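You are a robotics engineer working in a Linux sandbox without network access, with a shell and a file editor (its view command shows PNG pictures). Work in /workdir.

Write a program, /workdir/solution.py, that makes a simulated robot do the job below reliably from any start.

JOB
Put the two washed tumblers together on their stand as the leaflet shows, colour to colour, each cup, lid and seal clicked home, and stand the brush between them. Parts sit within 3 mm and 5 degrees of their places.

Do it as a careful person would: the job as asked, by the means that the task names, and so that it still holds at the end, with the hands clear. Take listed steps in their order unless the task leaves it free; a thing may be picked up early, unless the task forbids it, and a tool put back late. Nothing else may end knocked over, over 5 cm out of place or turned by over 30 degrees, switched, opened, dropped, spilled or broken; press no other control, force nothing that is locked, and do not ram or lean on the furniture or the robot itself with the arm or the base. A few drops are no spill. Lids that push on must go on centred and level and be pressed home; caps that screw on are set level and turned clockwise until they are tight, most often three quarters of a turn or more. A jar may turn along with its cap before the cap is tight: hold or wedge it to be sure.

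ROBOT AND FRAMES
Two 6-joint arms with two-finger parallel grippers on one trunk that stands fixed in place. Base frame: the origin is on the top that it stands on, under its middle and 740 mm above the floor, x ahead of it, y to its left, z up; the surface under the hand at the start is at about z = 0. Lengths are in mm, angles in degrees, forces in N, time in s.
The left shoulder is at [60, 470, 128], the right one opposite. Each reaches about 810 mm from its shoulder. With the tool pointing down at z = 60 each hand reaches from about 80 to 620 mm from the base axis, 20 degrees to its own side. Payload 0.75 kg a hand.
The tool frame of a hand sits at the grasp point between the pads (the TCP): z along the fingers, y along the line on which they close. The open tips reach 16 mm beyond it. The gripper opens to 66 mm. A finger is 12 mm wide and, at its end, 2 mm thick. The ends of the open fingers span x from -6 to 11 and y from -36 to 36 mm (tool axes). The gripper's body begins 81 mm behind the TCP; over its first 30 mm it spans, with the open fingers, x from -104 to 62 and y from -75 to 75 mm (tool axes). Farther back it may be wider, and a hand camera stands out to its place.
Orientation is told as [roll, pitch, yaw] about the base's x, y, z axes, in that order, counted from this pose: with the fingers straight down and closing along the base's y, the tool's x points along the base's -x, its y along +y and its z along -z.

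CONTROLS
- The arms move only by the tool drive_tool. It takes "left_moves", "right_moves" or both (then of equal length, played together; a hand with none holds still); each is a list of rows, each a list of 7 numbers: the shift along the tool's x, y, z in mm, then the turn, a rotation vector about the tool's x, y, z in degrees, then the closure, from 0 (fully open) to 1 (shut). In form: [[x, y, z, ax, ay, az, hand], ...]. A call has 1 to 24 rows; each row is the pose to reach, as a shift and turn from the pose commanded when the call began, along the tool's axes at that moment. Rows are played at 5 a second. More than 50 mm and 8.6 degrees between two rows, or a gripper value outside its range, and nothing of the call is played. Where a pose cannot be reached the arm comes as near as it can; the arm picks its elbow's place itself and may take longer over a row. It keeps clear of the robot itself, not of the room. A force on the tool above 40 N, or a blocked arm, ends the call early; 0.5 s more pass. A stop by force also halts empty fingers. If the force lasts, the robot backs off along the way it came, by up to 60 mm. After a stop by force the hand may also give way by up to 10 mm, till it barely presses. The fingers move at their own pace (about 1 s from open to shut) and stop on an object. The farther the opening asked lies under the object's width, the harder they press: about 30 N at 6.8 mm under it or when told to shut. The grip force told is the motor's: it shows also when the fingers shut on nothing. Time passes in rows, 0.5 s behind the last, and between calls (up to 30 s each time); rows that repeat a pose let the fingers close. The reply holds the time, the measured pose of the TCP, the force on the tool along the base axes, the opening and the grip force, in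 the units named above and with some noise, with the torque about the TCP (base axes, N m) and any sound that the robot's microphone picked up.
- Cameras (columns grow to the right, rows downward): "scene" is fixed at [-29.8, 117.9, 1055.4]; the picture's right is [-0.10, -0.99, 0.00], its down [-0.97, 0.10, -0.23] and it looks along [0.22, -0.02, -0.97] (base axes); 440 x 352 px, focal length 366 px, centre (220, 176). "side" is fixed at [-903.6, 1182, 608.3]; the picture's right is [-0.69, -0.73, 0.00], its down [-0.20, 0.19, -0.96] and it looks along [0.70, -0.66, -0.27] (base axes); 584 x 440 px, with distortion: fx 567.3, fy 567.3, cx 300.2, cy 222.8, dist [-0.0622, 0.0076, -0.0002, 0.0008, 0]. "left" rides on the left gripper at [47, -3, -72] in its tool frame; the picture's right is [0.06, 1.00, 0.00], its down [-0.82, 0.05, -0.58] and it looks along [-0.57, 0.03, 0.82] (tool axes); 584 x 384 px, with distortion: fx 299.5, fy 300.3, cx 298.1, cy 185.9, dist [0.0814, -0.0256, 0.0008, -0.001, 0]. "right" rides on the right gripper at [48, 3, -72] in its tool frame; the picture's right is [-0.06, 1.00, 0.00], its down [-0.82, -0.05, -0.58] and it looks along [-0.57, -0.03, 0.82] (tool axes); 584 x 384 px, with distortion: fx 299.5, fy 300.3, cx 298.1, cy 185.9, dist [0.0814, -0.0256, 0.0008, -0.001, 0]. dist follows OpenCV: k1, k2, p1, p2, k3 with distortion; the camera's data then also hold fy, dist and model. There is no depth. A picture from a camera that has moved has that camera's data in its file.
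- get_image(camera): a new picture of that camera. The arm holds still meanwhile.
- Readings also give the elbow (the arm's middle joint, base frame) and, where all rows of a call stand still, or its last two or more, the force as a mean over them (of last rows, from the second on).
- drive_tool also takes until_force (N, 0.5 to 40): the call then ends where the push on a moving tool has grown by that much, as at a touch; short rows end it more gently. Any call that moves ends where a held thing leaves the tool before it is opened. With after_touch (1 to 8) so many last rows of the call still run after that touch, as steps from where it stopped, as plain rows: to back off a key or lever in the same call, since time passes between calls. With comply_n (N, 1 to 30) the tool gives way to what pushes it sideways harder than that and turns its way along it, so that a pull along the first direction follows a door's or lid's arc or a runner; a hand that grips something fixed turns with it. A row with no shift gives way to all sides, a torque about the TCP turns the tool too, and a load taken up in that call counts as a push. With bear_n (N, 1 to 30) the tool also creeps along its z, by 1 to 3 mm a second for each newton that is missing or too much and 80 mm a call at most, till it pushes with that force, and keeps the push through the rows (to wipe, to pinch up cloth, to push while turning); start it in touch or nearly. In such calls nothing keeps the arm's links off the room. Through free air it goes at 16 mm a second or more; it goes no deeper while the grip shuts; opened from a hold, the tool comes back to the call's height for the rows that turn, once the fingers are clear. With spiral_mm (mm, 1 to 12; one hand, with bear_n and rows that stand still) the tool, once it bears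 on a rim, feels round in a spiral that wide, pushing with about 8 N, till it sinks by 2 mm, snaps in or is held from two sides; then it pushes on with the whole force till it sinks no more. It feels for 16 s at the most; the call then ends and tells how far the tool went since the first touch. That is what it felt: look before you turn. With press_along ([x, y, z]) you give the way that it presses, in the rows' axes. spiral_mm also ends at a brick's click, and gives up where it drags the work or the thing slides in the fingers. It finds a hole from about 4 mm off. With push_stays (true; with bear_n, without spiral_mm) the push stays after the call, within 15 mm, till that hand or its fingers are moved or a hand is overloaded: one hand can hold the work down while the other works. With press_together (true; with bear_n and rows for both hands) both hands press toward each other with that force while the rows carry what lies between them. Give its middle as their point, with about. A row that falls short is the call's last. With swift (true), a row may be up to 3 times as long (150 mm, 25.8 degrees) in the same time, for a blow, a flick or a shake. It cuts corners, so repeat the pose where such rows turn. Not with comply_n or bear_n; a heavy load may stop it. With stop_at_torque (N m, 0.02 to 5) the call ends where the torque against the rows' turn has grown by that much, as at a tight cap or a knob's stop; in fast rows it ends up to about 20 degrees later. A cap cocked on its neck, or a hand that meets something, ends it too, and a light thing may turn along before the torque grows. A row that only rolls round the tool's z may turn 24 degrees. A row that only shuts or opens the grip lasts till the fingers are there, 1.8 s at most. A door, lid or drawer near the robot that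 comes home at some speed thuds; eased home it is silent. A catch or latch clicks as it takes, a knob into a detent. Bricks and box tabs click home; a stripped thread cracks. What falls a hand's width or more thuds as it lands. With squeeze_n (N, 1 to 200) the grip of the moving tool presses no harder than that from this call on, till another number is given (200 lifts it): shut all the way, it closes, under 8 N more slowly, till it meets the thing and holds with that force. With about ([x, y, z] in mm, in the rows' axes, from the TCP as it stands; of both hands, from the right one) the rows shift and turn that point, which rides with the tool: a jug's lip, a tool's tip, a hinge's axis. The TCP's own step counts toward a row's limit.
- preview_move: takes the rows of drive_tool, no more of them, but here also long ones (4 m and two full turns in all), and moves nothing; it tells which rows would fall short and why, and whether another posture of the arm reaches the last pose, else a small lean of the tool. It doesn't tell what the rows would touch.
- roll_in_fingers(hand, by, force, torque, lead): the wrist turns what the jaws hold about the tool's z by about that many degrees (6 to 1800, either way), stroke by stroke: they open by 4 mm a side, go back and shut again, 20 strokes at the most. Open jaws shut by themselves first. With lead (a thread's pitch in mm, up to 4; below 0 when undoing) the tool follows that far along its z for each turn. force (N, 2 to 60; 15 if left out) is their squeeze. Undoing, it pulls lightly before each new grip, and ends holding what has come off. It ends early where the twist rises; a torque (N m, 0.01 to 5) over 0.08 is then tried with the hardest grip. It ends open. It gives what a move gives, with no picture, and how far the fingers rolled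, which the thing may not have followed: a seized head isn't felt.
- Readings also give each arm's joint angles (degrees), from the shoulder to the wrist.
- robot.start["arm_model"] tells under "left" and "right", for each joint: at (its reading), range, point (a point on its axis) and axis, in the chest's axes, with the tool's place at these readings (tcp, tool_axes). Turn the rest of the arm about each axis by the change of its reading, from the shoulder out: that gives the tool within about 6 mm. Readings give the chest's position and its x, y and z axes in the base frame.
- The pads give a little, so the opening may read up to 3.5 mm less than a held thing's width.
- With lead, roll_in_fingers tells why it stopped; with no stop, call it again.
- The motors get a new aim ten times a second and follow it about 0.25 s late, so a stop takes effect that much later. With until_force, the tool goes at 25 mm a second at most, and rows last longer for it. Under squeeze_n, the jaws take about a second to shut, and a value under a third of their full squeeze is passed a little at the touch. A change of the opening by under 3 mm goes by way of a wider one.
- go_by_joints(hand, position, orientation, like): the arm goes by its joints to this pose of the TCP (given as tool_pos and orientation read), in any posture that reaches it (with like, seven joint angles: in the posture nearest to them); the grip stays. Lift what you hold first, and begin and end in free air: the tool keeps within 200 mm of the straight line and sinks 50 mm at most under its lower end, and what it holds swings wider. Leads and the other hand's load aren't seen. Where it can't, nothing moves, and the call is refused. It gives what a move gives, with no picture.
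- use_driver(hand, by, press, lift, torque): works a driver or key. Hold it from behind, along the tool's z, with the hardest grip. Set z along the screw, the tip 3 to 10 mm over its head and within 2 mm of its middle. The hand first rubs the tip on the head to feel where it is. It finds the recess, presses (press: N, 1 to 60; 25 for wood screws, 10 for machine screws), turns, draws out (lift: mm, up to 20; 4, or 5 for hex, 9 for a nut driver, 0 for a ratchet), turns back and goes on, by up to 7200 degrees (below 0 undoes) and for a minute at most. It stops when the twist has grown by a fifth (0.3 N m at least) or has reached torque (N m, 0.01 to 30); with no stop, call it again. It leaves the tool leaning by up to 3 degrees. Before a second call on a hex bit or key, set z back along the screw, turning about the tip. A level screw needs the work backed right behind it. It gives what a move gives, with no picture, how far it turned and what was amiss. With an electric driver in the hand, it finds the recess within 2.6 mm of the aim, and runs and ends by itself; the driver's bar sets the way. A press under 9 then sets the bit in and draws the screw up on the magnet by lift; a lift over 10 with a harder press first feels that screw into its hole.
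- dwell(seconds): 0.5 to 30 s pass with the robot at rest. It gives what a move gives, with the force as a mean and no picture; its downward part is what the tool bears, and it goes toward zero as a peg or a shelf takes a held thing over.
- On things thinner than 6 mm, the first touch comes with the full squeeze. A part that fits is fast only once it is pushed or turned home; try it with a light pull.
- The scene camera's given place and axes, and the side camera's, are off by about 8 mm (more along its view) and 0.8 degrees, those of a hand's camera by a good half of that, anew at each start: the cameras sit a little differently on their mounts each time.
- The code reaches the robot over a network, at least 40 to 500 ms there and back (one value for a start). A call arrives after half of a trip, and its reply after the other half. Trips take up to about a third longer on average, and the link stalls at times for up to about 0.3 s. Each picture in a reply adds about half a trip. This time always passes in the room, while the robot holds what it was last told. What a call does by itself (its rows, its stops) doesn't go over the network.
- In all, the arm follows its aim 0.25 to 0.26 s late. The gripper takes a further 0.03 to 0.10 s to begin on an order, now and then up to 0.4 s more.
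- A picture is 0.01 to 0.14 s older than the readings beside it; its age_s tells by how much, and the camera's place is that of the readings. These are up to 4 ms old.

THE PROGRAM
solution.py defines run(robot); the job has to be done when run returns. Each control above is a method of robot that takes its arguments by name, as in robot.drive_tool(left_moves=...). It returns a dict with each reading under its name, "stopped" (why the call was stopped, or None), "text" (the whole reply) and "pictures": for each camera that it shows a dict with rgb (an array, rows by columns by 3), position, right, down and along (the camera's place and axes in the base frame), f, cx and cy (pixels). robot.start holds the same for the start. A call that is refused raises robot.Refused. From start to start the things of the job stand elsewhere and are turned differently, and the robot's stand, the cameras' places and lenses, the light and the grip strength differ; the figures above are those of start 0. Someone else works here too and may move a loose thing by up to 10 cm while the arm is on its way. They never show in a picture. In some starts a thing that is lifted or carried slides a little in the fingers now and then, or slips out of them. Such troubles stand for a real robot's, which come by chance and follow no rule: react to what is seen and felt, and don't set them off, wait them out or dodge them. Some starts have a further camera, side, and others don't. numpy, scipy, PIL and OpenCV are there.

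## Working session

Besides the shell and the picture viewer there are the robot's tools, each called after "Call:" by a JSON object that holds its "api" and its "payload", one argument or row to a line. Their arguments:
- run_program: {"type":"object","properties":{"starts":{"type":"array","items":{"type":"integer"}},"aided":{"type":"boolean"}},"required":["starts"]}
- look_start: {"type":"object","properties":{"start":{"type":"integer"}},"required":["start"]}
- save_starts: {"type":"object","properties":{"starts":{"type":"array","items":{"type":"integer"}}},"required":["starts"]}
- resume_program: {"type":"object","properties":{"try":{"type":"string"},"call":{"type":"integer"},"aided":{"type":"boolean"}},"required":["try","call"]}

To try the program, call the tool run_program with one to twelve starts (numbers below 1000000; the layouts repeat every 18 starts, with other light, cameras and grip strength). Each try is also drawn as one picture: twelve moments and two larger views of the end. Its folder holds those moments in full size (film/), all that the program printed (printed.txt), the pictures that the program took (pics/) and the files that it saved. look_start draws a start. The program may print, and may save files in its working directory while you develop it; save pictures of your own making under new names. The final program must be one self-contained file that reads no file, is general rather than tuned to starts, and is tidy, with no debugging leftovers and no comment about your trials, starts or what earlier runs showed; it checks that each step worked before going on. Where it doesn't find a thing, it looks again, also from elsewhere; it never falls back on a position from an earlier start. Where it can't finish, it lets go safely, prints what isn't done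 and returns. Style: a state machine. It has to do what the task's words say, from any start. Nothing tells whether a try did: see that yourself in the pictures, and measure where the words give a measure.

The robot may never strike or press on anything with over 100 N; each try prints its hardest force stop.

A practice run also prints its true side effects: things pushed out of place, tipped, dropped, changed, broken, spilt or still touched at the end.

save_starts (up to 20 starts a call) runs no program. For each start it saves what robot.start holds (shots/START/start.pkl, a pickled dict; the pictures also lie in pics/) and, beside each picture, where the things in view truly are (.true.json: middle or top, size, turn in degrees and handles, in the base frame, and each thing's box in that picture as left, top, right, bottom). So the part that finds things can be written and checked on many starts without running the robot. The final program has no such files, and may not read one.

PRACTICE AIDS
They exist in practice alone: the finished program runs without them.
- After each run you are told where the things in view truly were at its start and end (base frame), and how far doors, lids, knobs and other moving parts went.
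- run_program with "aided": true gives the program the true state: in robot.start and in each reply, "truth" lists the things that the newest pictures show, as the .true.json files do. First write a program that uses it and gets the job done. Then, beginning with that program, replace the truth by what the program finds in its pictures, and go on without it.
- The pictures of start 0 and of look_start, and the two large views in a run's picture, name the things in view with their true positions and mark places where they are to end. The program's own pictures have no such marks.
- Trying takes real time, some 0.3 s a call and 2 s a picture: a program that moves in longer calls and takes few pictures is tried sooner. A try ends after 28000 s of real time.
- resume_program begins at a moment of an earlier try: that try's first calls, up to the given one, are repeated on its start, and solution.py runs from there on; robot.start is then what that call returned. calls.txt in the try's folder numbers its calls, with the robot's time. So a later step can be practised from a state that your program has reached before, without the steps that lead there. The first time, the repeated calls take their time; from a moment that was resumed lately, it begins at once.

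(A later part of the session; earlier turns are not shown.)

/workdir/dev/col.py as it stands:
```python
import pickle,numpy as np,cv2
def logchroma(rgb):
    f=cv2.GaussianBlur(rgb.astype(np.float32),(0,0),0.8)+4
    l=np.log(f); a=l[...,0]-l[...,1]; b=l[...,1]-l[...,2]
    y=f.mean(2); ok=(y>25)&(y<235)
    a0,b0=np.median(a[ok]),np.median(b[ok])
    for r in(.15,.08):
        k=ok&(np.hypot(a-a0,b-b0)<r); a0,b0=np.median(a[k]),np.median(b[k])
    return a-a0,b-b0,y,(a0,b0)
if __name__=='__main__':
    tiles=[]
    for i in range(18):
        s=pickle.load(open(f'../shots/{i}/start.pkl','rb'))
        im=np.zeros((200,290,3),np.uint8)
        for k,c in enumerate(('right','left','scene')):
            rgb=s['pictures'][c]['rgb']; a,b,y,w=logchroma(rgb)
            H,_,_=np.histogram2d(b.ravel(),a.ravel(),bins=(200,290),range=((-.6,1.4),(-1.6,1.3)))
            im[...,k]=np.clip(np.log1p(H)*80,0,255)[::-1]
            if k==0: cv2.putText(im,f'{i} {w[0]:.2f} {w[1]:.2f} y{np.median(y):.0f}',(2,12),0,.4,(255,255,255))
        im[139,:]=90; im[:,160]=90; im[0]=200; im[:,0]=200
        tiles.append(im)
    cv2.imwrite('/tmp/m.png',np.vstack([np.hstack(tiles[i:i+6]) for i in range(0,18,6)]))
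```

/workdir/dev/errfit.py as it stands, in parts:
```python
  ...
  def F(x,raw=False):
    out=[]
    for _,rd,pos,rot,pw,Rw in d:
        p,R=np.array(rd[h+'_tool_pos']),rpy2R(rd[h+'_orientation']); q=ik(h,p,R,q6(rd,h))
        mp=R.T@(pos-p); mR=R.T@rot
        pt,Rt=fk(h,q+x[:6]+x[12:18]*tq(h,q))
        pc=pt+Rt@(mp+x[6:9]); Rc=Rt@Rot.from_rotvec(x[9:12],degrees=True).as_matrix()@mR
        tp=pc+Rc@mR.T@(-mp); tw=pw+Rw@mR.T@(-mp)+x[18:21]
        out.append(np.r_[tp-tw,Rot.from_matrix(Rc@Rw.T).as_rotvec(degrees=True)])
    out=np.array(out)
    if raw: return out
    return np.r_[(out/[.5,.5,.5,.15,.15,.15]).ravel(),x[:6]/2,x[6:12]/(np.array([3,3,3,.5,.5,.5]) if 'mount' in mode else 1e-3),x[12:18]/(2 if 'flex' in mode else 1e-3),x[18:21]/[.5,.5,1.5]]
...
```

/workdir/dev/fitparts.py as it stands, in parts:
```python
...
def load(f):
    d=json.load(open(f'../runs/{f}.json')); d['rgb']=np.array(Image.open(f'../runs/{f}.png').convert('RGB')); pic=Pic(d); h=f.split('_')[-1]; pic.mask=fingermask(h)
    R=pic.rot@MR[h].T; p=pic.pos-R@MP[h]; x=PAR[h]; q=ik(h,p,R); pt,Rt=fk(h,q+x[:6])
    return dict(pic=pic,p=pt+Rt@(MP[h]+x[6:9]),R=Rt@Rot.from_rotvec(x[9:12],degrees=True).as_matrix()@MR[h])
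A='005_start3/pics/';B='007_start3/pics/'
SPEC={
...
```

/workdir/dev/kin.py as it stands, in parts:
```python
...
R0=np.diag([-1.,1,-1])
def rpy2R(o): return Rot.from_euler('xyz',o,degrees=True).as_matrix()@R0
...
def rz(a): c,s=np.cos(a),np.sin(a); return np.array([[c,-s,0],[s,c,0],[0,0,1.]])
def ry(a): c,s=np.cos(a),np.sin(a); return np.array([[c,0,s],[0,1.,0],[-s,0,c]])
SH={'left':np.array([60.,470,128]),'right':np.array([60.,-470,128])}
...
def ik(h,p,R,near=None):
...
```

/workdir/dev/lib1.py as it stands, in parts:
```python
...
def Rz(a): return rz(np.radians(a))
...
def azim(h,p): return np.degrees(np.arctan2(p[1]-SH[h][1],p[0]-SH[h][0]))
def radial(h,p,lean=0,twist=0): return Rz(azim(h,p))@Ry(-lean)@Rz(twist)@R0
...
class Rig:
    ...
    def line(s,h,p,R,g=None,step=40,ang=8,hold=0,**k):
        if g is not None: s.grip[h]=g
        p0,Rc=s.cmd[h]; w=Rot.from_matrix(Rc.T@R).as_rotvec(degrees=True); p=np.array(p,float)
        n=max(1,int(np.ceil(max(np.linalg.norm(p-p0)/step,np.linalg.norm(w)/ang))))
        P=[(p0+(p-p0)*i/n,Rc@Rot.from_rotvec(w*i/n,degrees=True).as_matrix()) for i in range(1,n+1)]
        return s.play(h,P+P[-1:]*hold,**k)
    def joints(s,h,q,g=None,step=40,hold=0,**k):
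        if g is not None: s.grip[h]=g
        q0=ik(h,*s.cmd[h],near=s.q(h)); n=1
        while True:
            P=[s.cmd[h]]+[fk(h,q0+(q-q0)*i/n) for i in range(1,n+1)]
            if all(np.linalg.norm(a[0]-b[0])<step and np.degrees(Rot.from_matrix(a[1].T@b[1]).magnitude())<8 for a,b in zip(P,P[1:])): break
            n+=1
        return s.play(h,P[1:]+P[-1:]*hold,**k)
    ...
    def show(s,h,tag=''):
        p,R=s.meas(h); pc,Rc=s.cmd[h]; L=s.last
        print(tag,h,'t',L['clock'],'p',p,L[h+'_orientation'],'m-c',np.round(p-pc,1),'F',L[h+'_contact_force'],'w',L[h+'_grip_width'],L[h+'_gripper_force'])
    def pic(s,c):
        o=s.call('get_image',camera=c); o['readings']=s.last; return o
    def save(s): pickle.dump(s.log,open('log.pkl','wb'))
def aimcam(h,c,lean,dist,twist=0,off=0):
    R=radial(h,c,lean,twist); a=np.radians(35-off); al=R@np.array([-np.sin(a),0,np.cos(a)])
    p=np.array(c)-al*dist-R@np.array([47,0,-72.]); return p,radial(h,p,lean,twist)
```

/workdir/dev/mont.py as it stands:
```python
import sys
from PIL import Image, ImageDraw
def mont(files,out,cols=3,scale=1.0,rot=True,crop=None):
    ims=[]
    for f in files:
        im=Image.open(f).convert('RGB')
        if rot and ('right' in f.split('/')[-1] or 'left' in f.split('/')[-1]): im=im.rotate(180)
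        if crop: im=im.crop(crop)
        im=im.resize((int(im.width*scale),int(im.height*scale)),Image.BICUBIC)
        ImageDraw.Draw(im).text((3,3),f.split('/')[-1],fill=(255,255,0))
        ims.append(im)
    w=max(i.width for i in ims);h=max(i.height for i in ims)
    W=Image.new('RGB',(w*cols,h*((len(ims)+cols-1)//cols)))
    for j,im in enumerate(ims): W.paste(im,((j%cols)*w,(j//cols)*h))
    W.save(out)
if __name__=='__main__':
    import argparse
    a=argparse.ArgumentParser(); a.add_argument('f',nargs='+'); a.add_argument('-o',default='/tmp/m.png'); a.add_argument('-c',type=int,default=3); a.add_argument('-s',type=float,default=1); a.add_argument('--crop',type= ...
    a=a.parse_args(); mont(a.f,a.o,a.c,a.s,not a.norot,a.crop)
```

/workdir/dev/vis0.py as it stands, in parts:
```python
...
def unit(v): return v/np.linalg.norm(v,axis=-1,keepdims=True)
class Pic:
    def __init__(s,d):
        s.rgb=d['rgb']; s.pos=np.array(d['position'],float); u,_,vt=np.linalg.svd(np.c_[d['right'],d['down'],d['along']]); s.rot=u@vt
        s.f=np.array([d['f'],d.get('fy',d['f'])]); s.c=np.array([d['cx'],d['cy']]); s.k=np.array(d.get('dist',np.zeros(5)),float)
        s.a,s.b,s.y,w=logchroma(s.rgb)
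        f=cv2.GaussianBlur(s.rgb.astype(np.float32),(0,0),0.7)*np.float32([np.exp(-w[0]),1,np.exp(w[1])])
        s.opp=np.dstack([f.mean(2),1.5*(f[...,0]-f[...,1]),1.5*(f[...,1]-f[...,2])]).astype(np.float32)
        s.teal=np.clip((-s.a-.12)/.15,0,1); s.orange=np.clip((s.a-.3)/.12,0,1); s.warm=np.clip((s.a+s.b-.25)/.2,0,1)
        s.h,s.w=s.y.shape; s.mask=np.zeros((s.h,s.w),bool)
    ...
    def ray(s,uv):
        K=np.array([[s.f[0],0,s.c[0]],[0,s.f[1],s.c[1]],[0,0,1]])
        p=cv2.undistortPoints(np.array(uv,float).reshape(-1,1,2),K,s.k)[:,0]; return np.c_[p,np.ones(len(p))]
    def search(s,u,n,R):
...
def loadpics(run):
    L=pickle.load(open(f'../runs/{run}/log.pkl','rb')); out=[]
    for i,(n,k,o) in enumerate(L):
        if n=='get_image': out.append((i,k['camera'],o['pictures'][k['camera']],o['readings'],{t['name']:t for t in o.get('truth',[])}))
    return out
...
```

View /tmp/m.png

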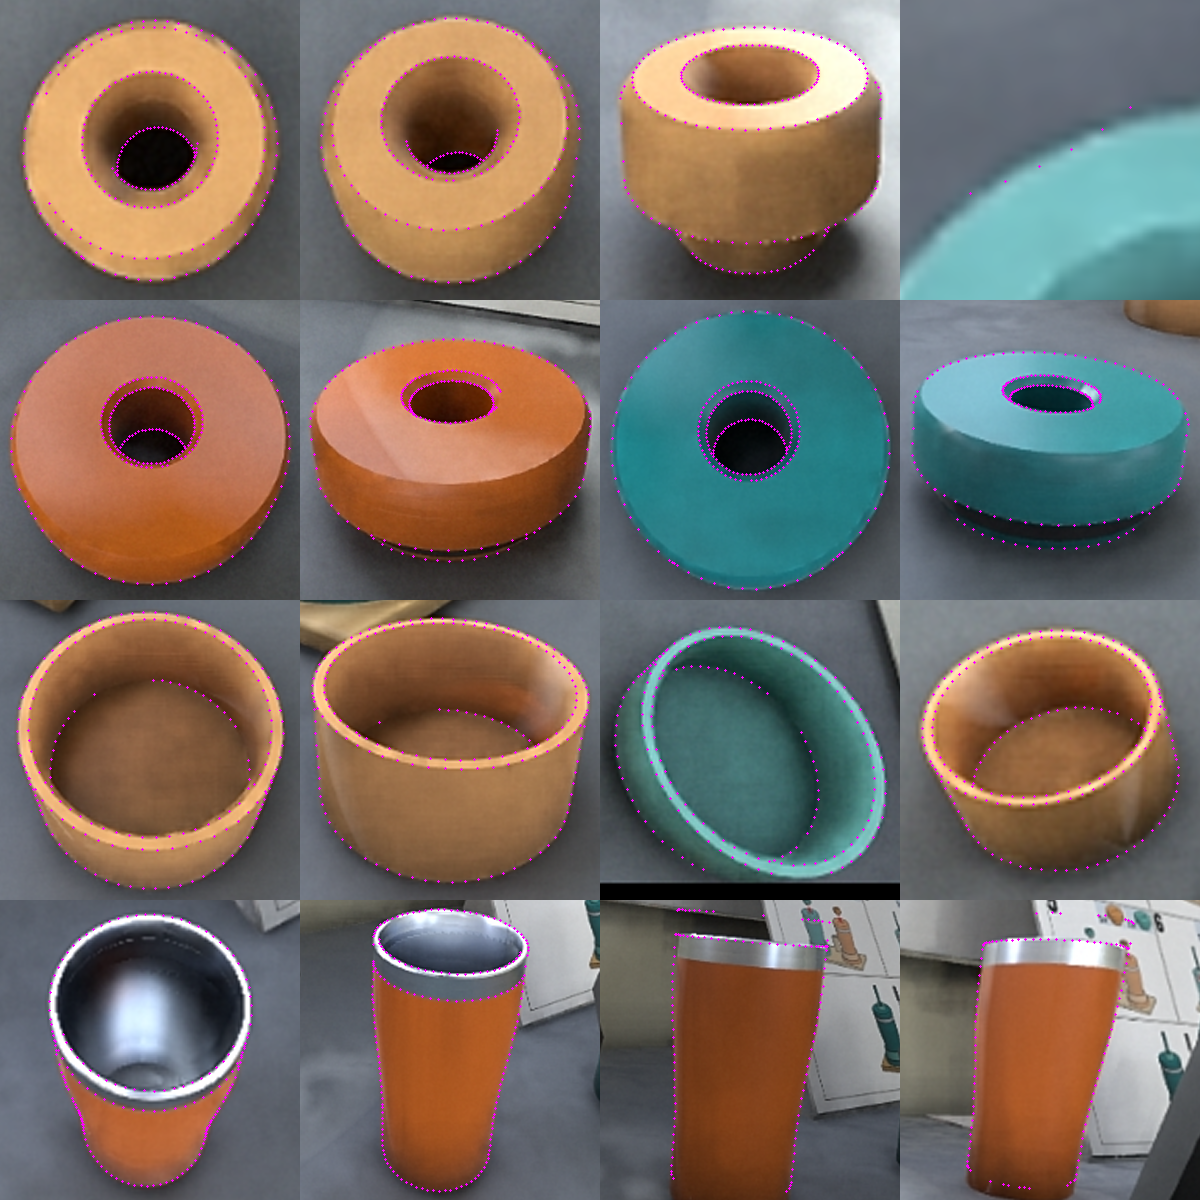

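```bash
cd /workdir
cd dev; cat > e6.py <<'EOF'
def run(robot):
    g=Rig(robot)
    def go(h,p,R,gr=None):
        q=ik(h,np.array(p,float),R,near=g.q(h)*[1,1,1,0,1,1])
        if q is None or q[2]<19: print('unreach',p); return False
        g.joints(h,q-MID,hold=1,g=gr); return True
    try:
        for h,p in(('left',[480,400,380]),('right',[480,-450,380])):
            go(h,p,radial(h,p,65))
            for gr in(0,.25,.5,.75,1,0):
                g.line(h,*g.cmd[h],g=gr,hold=5); g.show(h,gr); g.pic(h)
        p=[250,-90,190]; go('right',p,radial('right',p,0,0))
        c=np.array([250,-90,255.])
        go('left',*aimcam('left',c,55,330,0,5))
        a=azim('right',p); b=azim('left',p)
        for yaw in(b+90,b+135,b+180,b+270,b+45,b):
            go('right',p,Rz(yaw)@R0); g.pic('left')
        g.line('right',*g.cmd['right'],g=1,hold=5); g.pic('left')
    finally: g.save()
EOF
cat kin.py lib1.py e6.py > ../solution.py
```

```text
(no output)
```

Call:
{"api": "run_program", "payload": {
  "starts": [3]
}}

```text
start 3: the program ran to its end; ended at 61 s after 43 calls; force stops 0; side effects: none; picture: runs/008_start3/film.png
truly, at the start (base frame, mm): tumbler stand middle [366.0, -106.0, 29.0], turned -91.0 degrees; teal silicone boot middle [474.0, -108.0, 15.0], turned -2.0 degrees; teal straw middle [360.0, -507.0, 18.0], turned -78.0 degrees; orange silicone boot middle [270.0, 22.0, 15.0], turned -95.0 degrees; orange straw middle [341.0, -421.0, 18.0], turned -78.0 degrees; straw brush middle [369.0, -459.0, 19.0], turned -78.0 degrees; teal tumbler middle [453.0, 48.0, 53.0], turned -78.0 degrees; teal tumbler lid middle [229.0, 192.0, 11.0], turned -86.0 degrees; teal straw seal middle [355.0, 295.0, 10.0], turned -100.0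 degrees; orange tumbler middle [479.0, 160.0, 53.0], turned 64.0 degrees; orange tumbler lid middle [443.0, -304.0, 11.0], turned -102.0 degrees; orange straw seal middle [285.0, -305.0, 10.0], turned -99.0 degrees; leaflet middle [627.0, -140.0, 133.0], turned -89.0 degrees
truly, at the end (base frame, mm): tumbler stand middle [366.0, -106.0, 29.0], turned -91.0 degrees; teal silicone boot middle [474.0, -108.0, 15.0], turned -2.0 degrees; teal straw middle [360.0, -507.0, 18.0], turned -78.0 degrees; orange silicone boot middle [270.0, 22.0, 15.0], turned -95.0 degrees; orange straw middle [341.0, -421.0, 18.0], turned -78.0 degrees; straw brush middle [369.0, -459.0, 19.0], turned -78.0 degrees; teal tumbler middle [453.0, 48.0, 53.0], turned -78.0 degrees; teal tumbler lid middle [229.0, 192.0, 11.0], turned -86.0 degrees; teal straw seal middle [355.0, 295.0, 10.0], turned -100.0 degrees; orange tumbler middle [479.0, 160.0, 53.0], turned 64.0 degrees; orange tumbler lid middle [443.0, -304.0, 11.0], turned -102.0 degrees; orange straw seal middle [285.0, -305.0, 10.0], turned -99.0 degrees; leaflet middle [627.0, -140.0, 133.0], turned -89.0 degrees; straw rest middle [350.0, -464.0, 10.0], turned -78.0 degrees
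0 left t 4.8 p [481.8 401.  378.1] [-0.2, -64.8, -9.2] m-c [  4.9   0.5 -11.7] F [1.8, 0.3, 1.7] w 66.0 0.1
0.25 left t 6.9 p [481.8 401.7 378. ] [0.7, -64.8, -9.9] m-c [  4.9   1.2 -11.8] F [2.2, -0.3, 0.2] w 50.1 0.0
0.5 left t 9.4 p [481.5 401.6 378. ] [0.4, -64.8, -9.5] m-c [  4.6   1.1 -11.8] F [1.8, -1.0, 0.5] w 33.0 0.0
0.75 left t 11.5 p [481.3 401.6 377.9] [0.4, -64.8, -9.5] m-c [  4.4   1.1 -11.9] F [1.4, 0.0, 1.6] w 17.0 0.1
1 left t 13.6 p [481.3 401.9 377.9] [0.1, -64.8, -9.3] m-c [  4.4   1.4 -11.9] F [0.7, -0.9, 0.8] w 0.0 25.8
0 left t 16.3 p [481.2 402.3 378.1] [0.6, -64.9, -9.7] m-c [  4.3   1.8 -11.7] F [1.3, -0.1, -0.1] w 66.0 0.0
0 right t 21.4 p [ 479.6 -451.9  377.5] [-0.6, -64.7, 3.1] m-c [  2.8  -1.7 -12.3] F [1.8, 0.5, 0.8] w 66.0 0.0
0.25 right t 23.5 p [ 479.3 -451.7  377.5] [-0.3, -64.7, 2.9] m-c [  2.5  -1.5 -12.3] F [1.8, -0.8, 1.6] w 50.1 0.1
0.5 right t 25.6 p [ 478.9 -451.6  377.4] [0.0, -64.8, 2.6] m-c [  2.1  -1.4 -12.4] F [1.3, 0.6, 1.1] w 33.0 0.1
0.75 right t 27.6 p [ 478.8 -451.4  377.3] [0.2, -64.8, 2.4] m-c [  2.   -1.2 -12.5] F [2.4, 0.4, 0.5] w 17.0 0.0
1 right t 29.8 p [ 478.8 -452.   377.4] [-0.6, -64.8, 3.1] m-c [  2.   -1.8 -12.4] F [2.0, -0.6, 1.5] w 0.0 25.6
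0 right t 32.5 p [ 478.7 -451.7  377.4] [-0.1, -64.9, 2.7] m-c [  1.9  -1.5 -12.4] F [1.4, 0.6, 0.7] w 66.0 0.1
```

```bash
cd /workdir; ls runs/008_start3/pics/*.png | sed 's/.*\///' | tr '\n' ' '; python3 dev/mont.py $(ls runs/008_start3/pics/*_left.png | tail -n 7 | head -4) $(ls runs/008_start3/pics/*_left.png | tail -n 2)  -c 3 -s 1.6 --crop 130 30 470 350; python3 dev/mont.py $(ls runs/008_start3/pics/*_left.png | sed -n '2p;3p;4p;5p') -c 2 -s 1.4 -o /tmp/m2.png
```

```text
000_left.png 000_right.png 000_scene.png 000_side.png 003_left.png 006_left.png 008_left.png 010_left.png 013_left.png 015_left.png 019_right.png 021_right.png 024_right.png 026_right.png 028_right.png 031_right.png 036_left.png 038_left.png 041_left.png 043_left.png 047_left.png 049_left.png 052_left.png 
```

View /tmp/m.png

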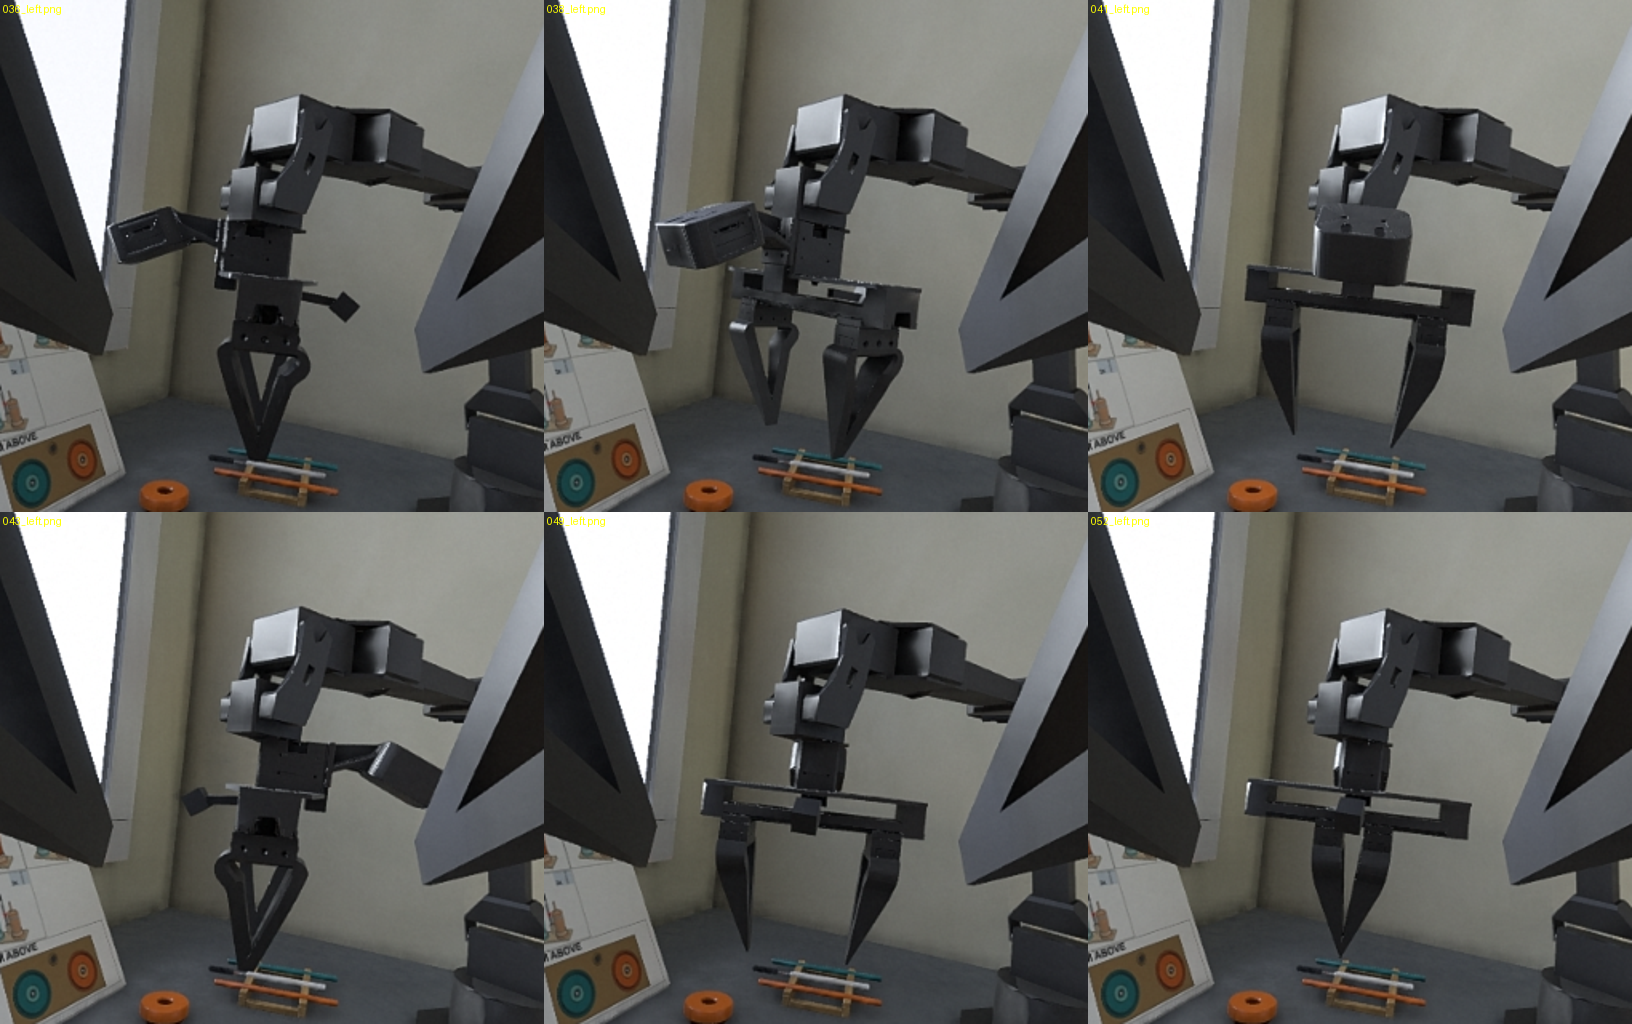

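View /tmp/m2.png

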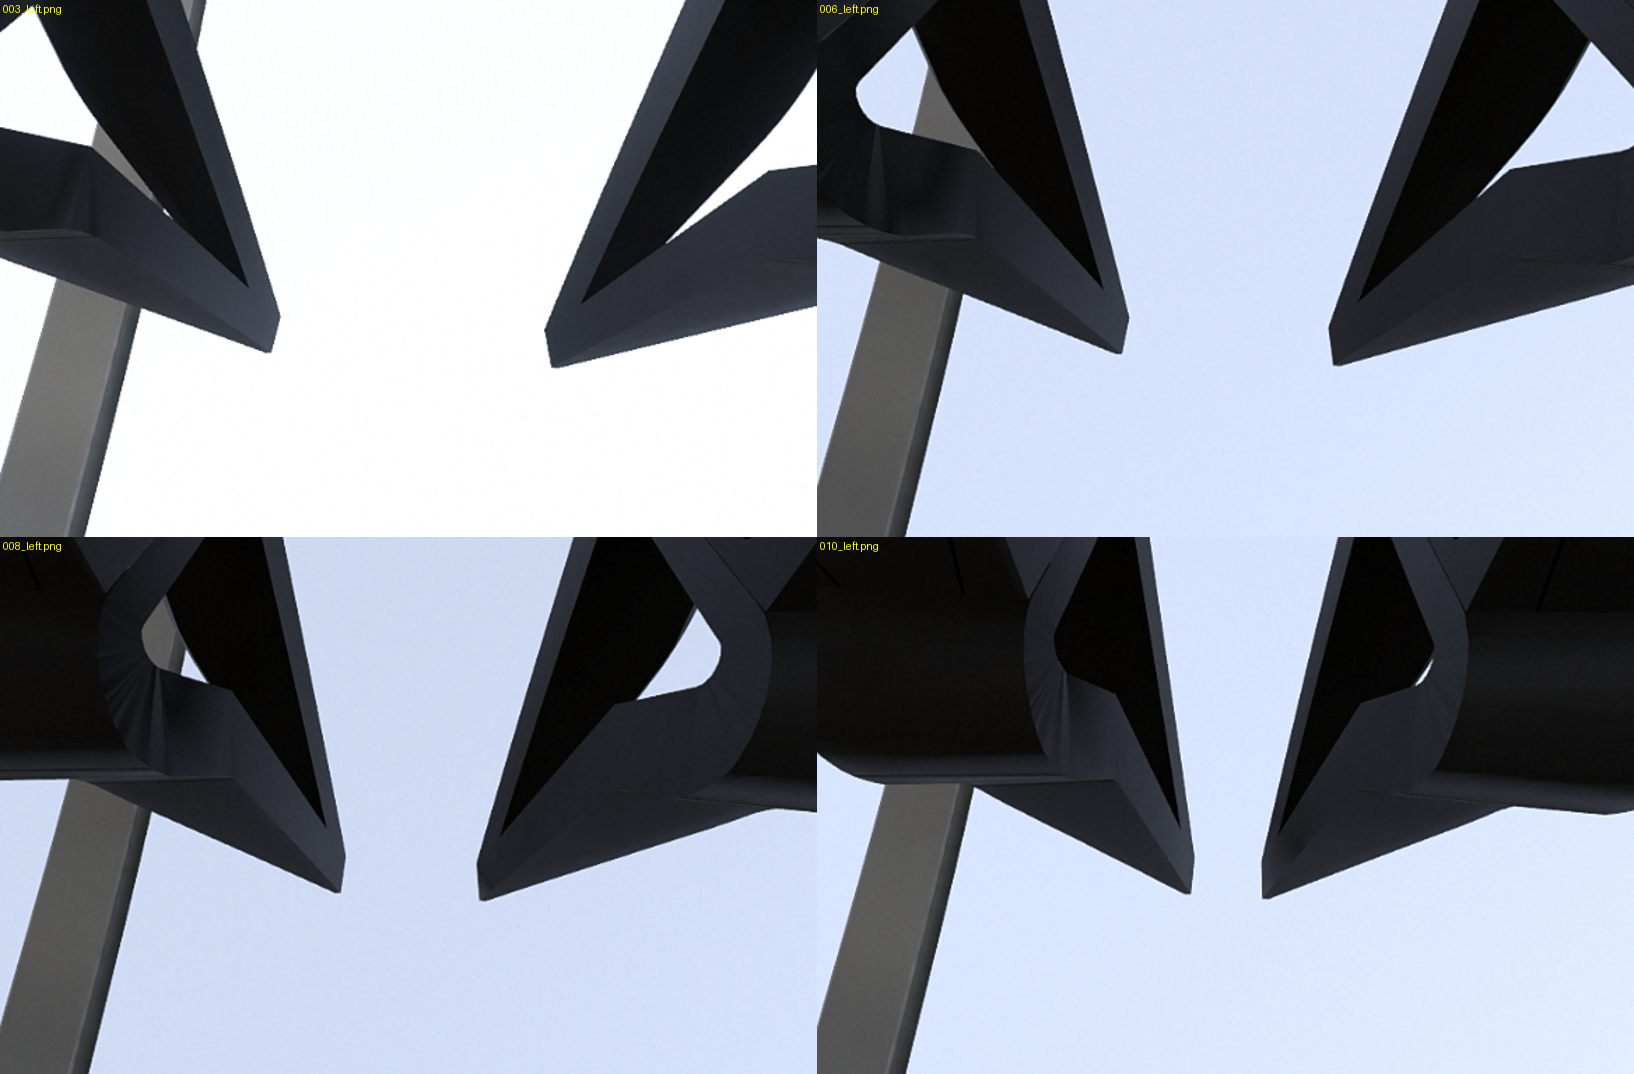

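```bash
cd /workdir/dev; cat > fitfing.py <<'EOF'
from vis0 import *
np.set_printoptions(precision=2,suppress=True,linewidth=170)
PAR={'right':np.array([-3.4,-3.3,-2.1,0.13,-0.27,-0.01]),'left':np.array([4.3,3,-5,0.07,-0.64,-0.33])}
MP={'left':np.array([47.5,-2.9,-71.7]),'right':np.array([47.5,2.9,-71.3])}; MR={h:Rot.from_euler('xyz',[-35.12,0,a],degrees=True).as_matrix() for h,a in(('left',86.58),('right',93.47))}
V=[dict(pic=Pic(d),h=h,w=rd[h+'_grip_width']) for i,h,d,rd,T in loadpics('008_start3')[:12] if rd[h+'_grip_width']>5]
# manual corner picks (upright view, 1.4x montage) for left, w=66,50,33,17
def px(x,y): return np.array([583-x/1.4+.15,383-y/1.4+.15])
def tri(obs):
    A=[];b=[]
    for (x,y),w,s in obs:
        d=Rot.from_rotvec(PAR['left'][3:],degrees=True).as_matrix()@MR['left']@unit(V[0]['pic'].ray(px(x,y))[0]); o=MP['left']+PAR['left'][:3]
        d=d*[1,s,1];o=o*[1,s,1]-[0,w/2,0]; M=np.eye(3)-np.outer(d,d);A.append(M);b.append(M@o)
    return np.linalg.lstsq(np.vstack(A),np.concatenate(b),rcond=None)[0]
B=tri([((280,316),66,1),((545,330),66,-1),((312,318),50.1,1),((512,328),50.1,-1),((345,319),33,1),((477,326),33,-1)])
C=tri([((271,353),66,1),((552,368),66,-1),((305,354),50.1,1),((517,366),50.1,-1),((340,356),33,1),((481,364),33,-1)])
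print('B',B,'C',C,'knee',tri([((158,237),50.1,1),((232,242),33,1),((299,243),17,1)]),'D',tri([((93,245),33,1),((776,271),33,-1),((157,249),17,1),((697,269),17,-1)]))
P=np.array([[-20,2,-25],B,C,C+[0,1.2,0],[22,14,-25]])
def pts(P,v):
    out=[];T=[]
    for s in(1,-1):
        Q=(P+[0,v['w']/2,0])*[1,s,1]
        for a,b,n in((0,1,30),(1,2,8),(3,4,20)):
            t=np.linspace(.12,.88,n)[:,None]; out.append(Q[a]+(Q[b]-Q[a])*t);T.append(unit(Q[b]-Q[a])+0*t)
    return np.vstack(out),np.vstack(T)
def proj(X,v,m): return v['pic'].proj((X-MP[v['h']]-m[:3])@(Rot.from_rotvec(m[3:],degrees=True).as_matrix()@MR[v['h']]))
M={h:PAR[h].copy() for h in PAR}
for it,Rr in enumerate((25,18,12,8,5,3,2,2)):
    for v in V:
        X,T=pts(P,v); u=proj(X,v,M[v['h']]); n=unit(proj(X+T*.5,v,M[v['h']])-u)[:,::-1]*[1,-1]; d,g=v['pic'].search(u,n,Rr); ok=(g>25)&(u>3).all(1)&(u<[580,380]).all(1); v.update(ok=ok,n=n,u=u+n*d[:,None])
    P0=P.copy()
    def F(x):
        m={'left':x[15:21],'right':x[21:27]}; Pn=x[:15].reshape(5,3)
        return np.concatenate([((proj(pts(Pn,v)[0],v,m[v['h']])-v['u'])*v['n']).sum(1)[v['ok']] for v in V]+[(m[h]-PAR[h])/[2,2,2,.5,.5,.5] for h in m]+[(Pn-P0).ravel()*.05,(Pn[[0,4],2]+25)*10,(Pn[[2,3],2]-Pn[1,2])*10,[(Pn[3,0]-Pn[2,0])*10]])
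    r=least_squares(F,np.r_[P.ravel(),M['left'],M['right']],loss='soft_l1',f_scale=Rr/8); P=r.x[:15].reshape(5,3); M={'left':r.x[15:21],'right':r.x[21:27]}
print(P,M,np.median(np.abs(r.fun)),np.percentile(np.abs(r.fun),90))
ims=[]
for v in (V[0],V[3],V[5],V[7]):
    im=v['pic'].rgb.copy()
    for u in proj(pts(P,v)[0],v,M[v['h']]): cv2.circle(im,tuple(np.round(u).astype(int).tolist()),1,(255,0,255),-1)
    ims.append(im[::-1,::-1,::-1])
cv2.imwrite('/tmp/m.png',np.vstack([np.hstack(ims[:2]),np.hstack(ims[2:])]))
EOF
time python3 fitfing.py
```

```text
B [-0.3  -0.05 15.38] C [ 9.17  0.26 16.46] knee [ 20.52   5.41 -38.44] D [ 21.2   22.23 -37.81]
[[-14.87   3.89 -25.  ]
 [ -0.65  -0.11  13.83]
 [  9.42  -0.07  13.83]
 [  9.42   1.31  13.83]
 [ 16.99  18.98 -25.  ]] {'left': array([ 4.28,  2.9 , -6.77, -0.06, -0.7 ,  0.26]), 'right': array([-3.38, -3.46, -0.5 ,  0.31, -0.21,  0.08])} 0.07945359243765597 0.23254658232396902
real	0m2.954s
user	0m4.508s
sys	0m0.252s
```

View /tmp/m.png

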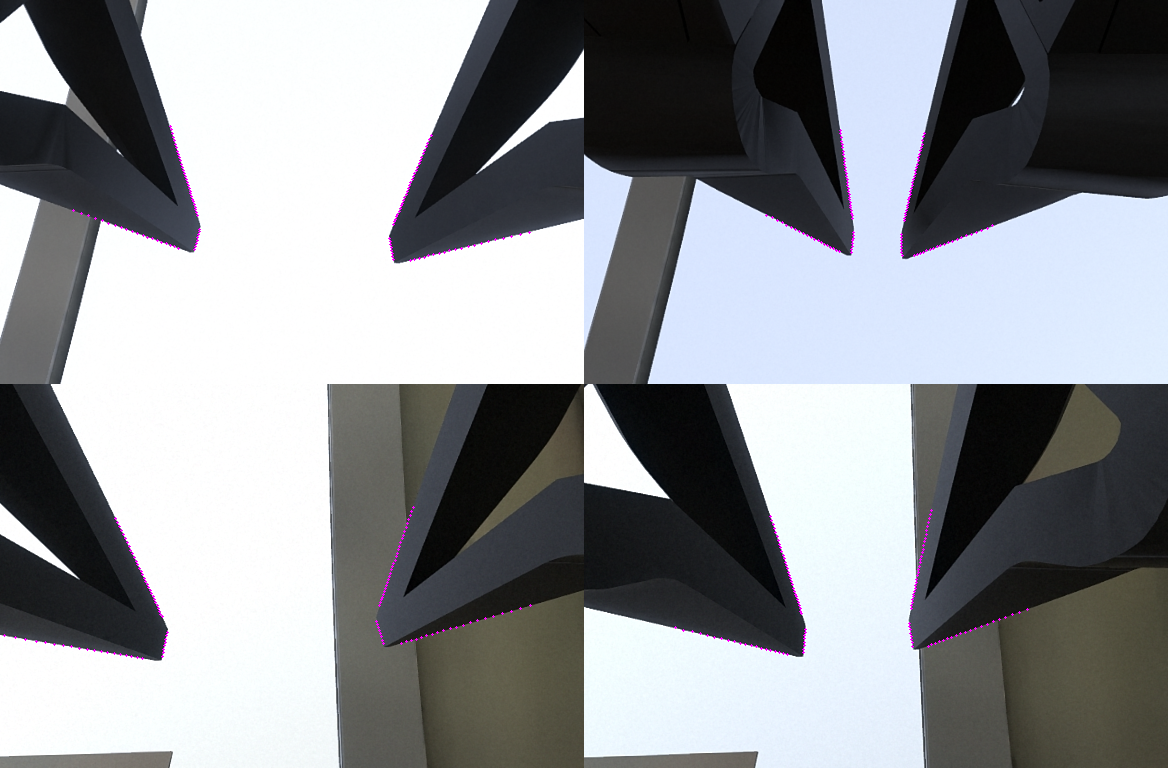

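```bash
cd /workdir
cd dev; python3 - <<'EOF'
from vis0 import *
np.set_printoptions(precision=2,suppress=True,linewidth=170)
for i,h,d,rd,T in loadpics('007_start3')[::2]:
    if h=='scene': continue
    p=np.array(rd[h+'_tool_pos']);R=rpy2R(rd[h+'_orientation']); Rc=np.c_[d['right'],d['down'],d['along']]
    print(h,R.T@(d['position']-p),Rot.from_matrix(R.T@Rc).as_euler('xyz',degrees=True))
import json
def maxlean(h,p):
    for l in range(0,61,5):
        az=np.arctan2(p[1]-SH[h][1],p[0]-SH[h][0]); q=ik(h,np.array(p,float),rz(az)@ry(-np.radians(l))@R0)
        if q is not None and q[2]>22: return l
    return 99
for i in range(18):
    T={t['name']:t for t in json.load(open(f'../shots/{i}/pics/000_scene.true.json'))['things']}
    s=T['tumbler stand']; Rs=rz(np.radians(s['yaw'])); out=[]
    for c,sx in(('teal',-1),('orange',1)):
        r=np.array(s['centre'])+Rs@[sx*56.5,-6,0]
        for n,k,z,z2 in(('silicone boot','B',55,80),('tumbler','C',140,160),('tumbler lid','L',50,165),('straw seal','S',45,175)):
            p=T[c+' '+n]['centre']
            out.append(c[0]+k+' '+' '.join('%s%2d/%2d'%(h[0],maxlean(h,[p[0],p[1],z]),maxlean(h,[r[0],r[1],z2])) for h in SH).replace('99','--'))
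    print('%2d'%i,' | '.join(out))
EOF
```

```text
right [ 47.84   2.76 -71.01] [-35.18  -0.03  93.5 ]
right [ 48.16   2.98 -71.29] [-35.21  -0.08  93.45]
right [ 48.02   2.73 -71.07] [-35.2   -0.06  93.45]
right [ 47.27   2.43 -71.31] [-35.08   0.09  93.49]
right [ 47.67   3.24 -71.02] [-35.06  -0.09  93.48]
right [ 47.98   2.83 -70.74] [-35.17  -0.01  93.47]
right [ 47.59   2.42 -71.16] [-35.14   0.04  93.45]
left [ 47.79  -2.44 -71.4 ] [-35.09   0.04  86.73]
left [ 47.3   -2.86 -71.35] [-35.08   0.04  86.65]
left [ 47.74  -3.18 -71.49] [-35.18   0.08  86.66]
left [ 47.84  -2.68 -71.73] [-35.15   0.07  86.64]
left [ 47.75  -3.   -71.69] [-35.11   0.08  86.61]
left [ 47.67  -2.55 -71.7 ] [-35.2    0.06  86.6 ]
left [ 47.45  -2.8  -71.34] [-35.16   0.07  86.6 ]
left [ 47.35  -2.52 -71.66] [-35.24  -0.02  86.64]
 0 tB l10/ 0 r 0/15 | tC l 0/ 0 r--/25 | tL l 0/ 0 r--/25 | tS l 0/ 0 r--/25 | oB l 0/ 0 r25/ 5 | oC l 0/ 0 r--/10 | oL l40/ 0 r 0/15 | oS l40/ 0 r 0/15
 1 tB l 0/ 0 r 0/20 | tC l 0/ 0 r--/25 | tL l 0/ 0 r30/25 | tS l 0/ 0 r--/25 | oB l10/ 0 r 0/ 0 | oC l 0/ 0 r--/ 0 | oL l50/ 0 r 0/ 0 | oS l15/ 0 r 0/ 0
 2 tB l25/ 0 r 0/ 0 | tC l10/10 r25/ 0 | tL l 0/10 r10/ 0 | tS l 0/10 r--/ 0 | oB l35/30 r 0/ 0 | oC l 0/35 r25/ 0 | oL l--/35 r 0/ 0 | oS l55/40 r 0/ 0
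 3 tB l40/ 5 r 0/ 0 | tC l 5/15 r25/ 0 | tL l 0/15 r30/ 0 | tS l 0/15 r--/ 0 | oB l 0/35 r 0/ 0 | oC l 0/40 r60/ 0 | oL l--/40 r 0/ 0 | oS l--/45 r 0/ 0
 4 tB l55/10 r 0/ 0 | tC l 0/20 r 5/ 0 | tL l 0/20 r15/ 0 | tS l 0/20 r--/ 0 | oB l25/35 r 0/ 0 | oC l 0/40 r50/ 0 | oL l--/40 r 0/ 0 | oS l--/40 r 0/ 0
 5 tB l 0/20 r 0/ 0 | tC l 0/25 r 0/ 0 | tL l 0/25 r25/ 0 | tS l 0/25 r20/ 0 | oB l 0/30 r45/ 0 | oC l 0/40 r--/ 0 | oL l--/40 r 0/ 0 | oS l60/40 r 0/ 0
 6 tB l45/15 r 0/ 0 | tC l 0/20 r35/ 0 | tL l 0/20 r45/ 0 | tS l 0/20 r--/ 0 | oB l 0/ 0 r 5/ 0 | oC l 0/ 0 r--/ 0 | oL l60/ 0 r 0/ 0 | oS l45/ 0 r 0/ 0
 7 tB l40/ 0 r 0/ 0 | tC l 0/10 r10/ 0 | tL l 0/10 r 0/ 0 | tS l 0/10 r45/ 0 | oB l 0/30 r--/ 0 | oC l 0/35 r50/ 0 | oL l--/35 r 0/ 0 | oS l--/40 r 0/ 0
 8 tB l50/40 r 0/ 0 | tC l10/45 r20/ 0 | tL l 0/45 r25/ 0 | tS l 0/50 r--/ 0 | oB l 0/30 r 5/ 0 | oC l 0/35 r40/ 0 | oL l--/35 r 0/ 0 | oS l--/40 r 0/ 0
 9 tB l--/ 0 r 0/ 0 | tC l 0/ 5 r50/ 0 | tL l 0/ 5 r30/ 0 | tS l 0/10 r--/ 0 | oB l 0/30 r 0/ 0 | oC l 0/35 r--/ 0 | oL l--/35 r 0/ 0 | oS l--/40 r 0/ 0
10 tB l--/20 r 0/ 0 | tC l 0/30 r10/ 0 | tL l 0/30 r15/ 0 | tS l 0/30 r40/ 0 | oB l10/15 r 0/ 0 | oC l 0/20 r55/ 0 | oL l--/20 r 0/ 0 | oS l--/25 r 0/ 0
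11 tB l 0/25 r 0/ 0 | tC l 0/30 r30/ 0 | tL l 0/30 r10/ 0 | tS l 0/30 r45/ 0 | oB l20/ 5 r 0/ 5 | oC l 0/15 r--/10 | oL l--/15 r 0/10 | oS l--/15 r 0/10
12 tB l45/ 0 r 0/ 0 | tC l 0/10 r10/ 0 | tL l 0/10 r 0/ 0 | tS l 0/10 r20/ 0 | oB l 0/15 r--/ 0 | oC l 0/20 r45/ 0 | oL l--/20 r 0/ 0 | oS l--/20 r 0/ 0
13 tB l10/ 0 r 0/ 0 | tC l 0/ 5 r25/ 0 | tL l 0/ 5 r20/ 0 | tS l 0/ 5 r--/ 0 | oB l 0/25 r20/ 0 | oC l 0/30 r55/ 0 | oL l--/30 r 0/ 0 | oS l45/35 r 0/ 0
14 tB l20/25 r 0/ 0 | tC l 0/30 r40/ 0 | tL l 0/30 r25/ 0 | tS l 0/35 r55/ 0 | oB l 0/ 0 r25/ 5 | oC l 0/ 0 r--/10 | oL l40/ 0 r 0/10 | oS l35/ 5 r 0/15
15 tB l60/40 r 0/ 0 | tC l 0/45 r30/ 0 | tL l 0/45 r25/ 0 | tS l 0/45 r--/ 0 | oB l 0/20 r 0/ 0 | oC l 0/25 r55/ 0 | oL l--/25 r 0/ 0 | oS l--/30 r 0/ 0
16 tB l 0/ 0 r20/ 0 | tC l 0/10 r45/ 0 | tL l 0/10 r--/ 0 | tS l 0/10 r--/ 0 | oB l 0/ 0 r20/ 0 | oC l 0/ 0 r--/ 0 | oL l45/ 0 r 0/ 0 | oS l20/ 0 r 0/ 0
17 tB l25/ 0 r 0/ 0 | tC l 0/ 0 r30/ 0 | tL l 0/ 0 r45/ 0 | tS l 0/ 0 r--/ 0 | oB l 0/10 r 0/ 0 | oC l 0/15 r--/10 | oL l60/15 r 0/10 | oS l--/15 r 0/10
```

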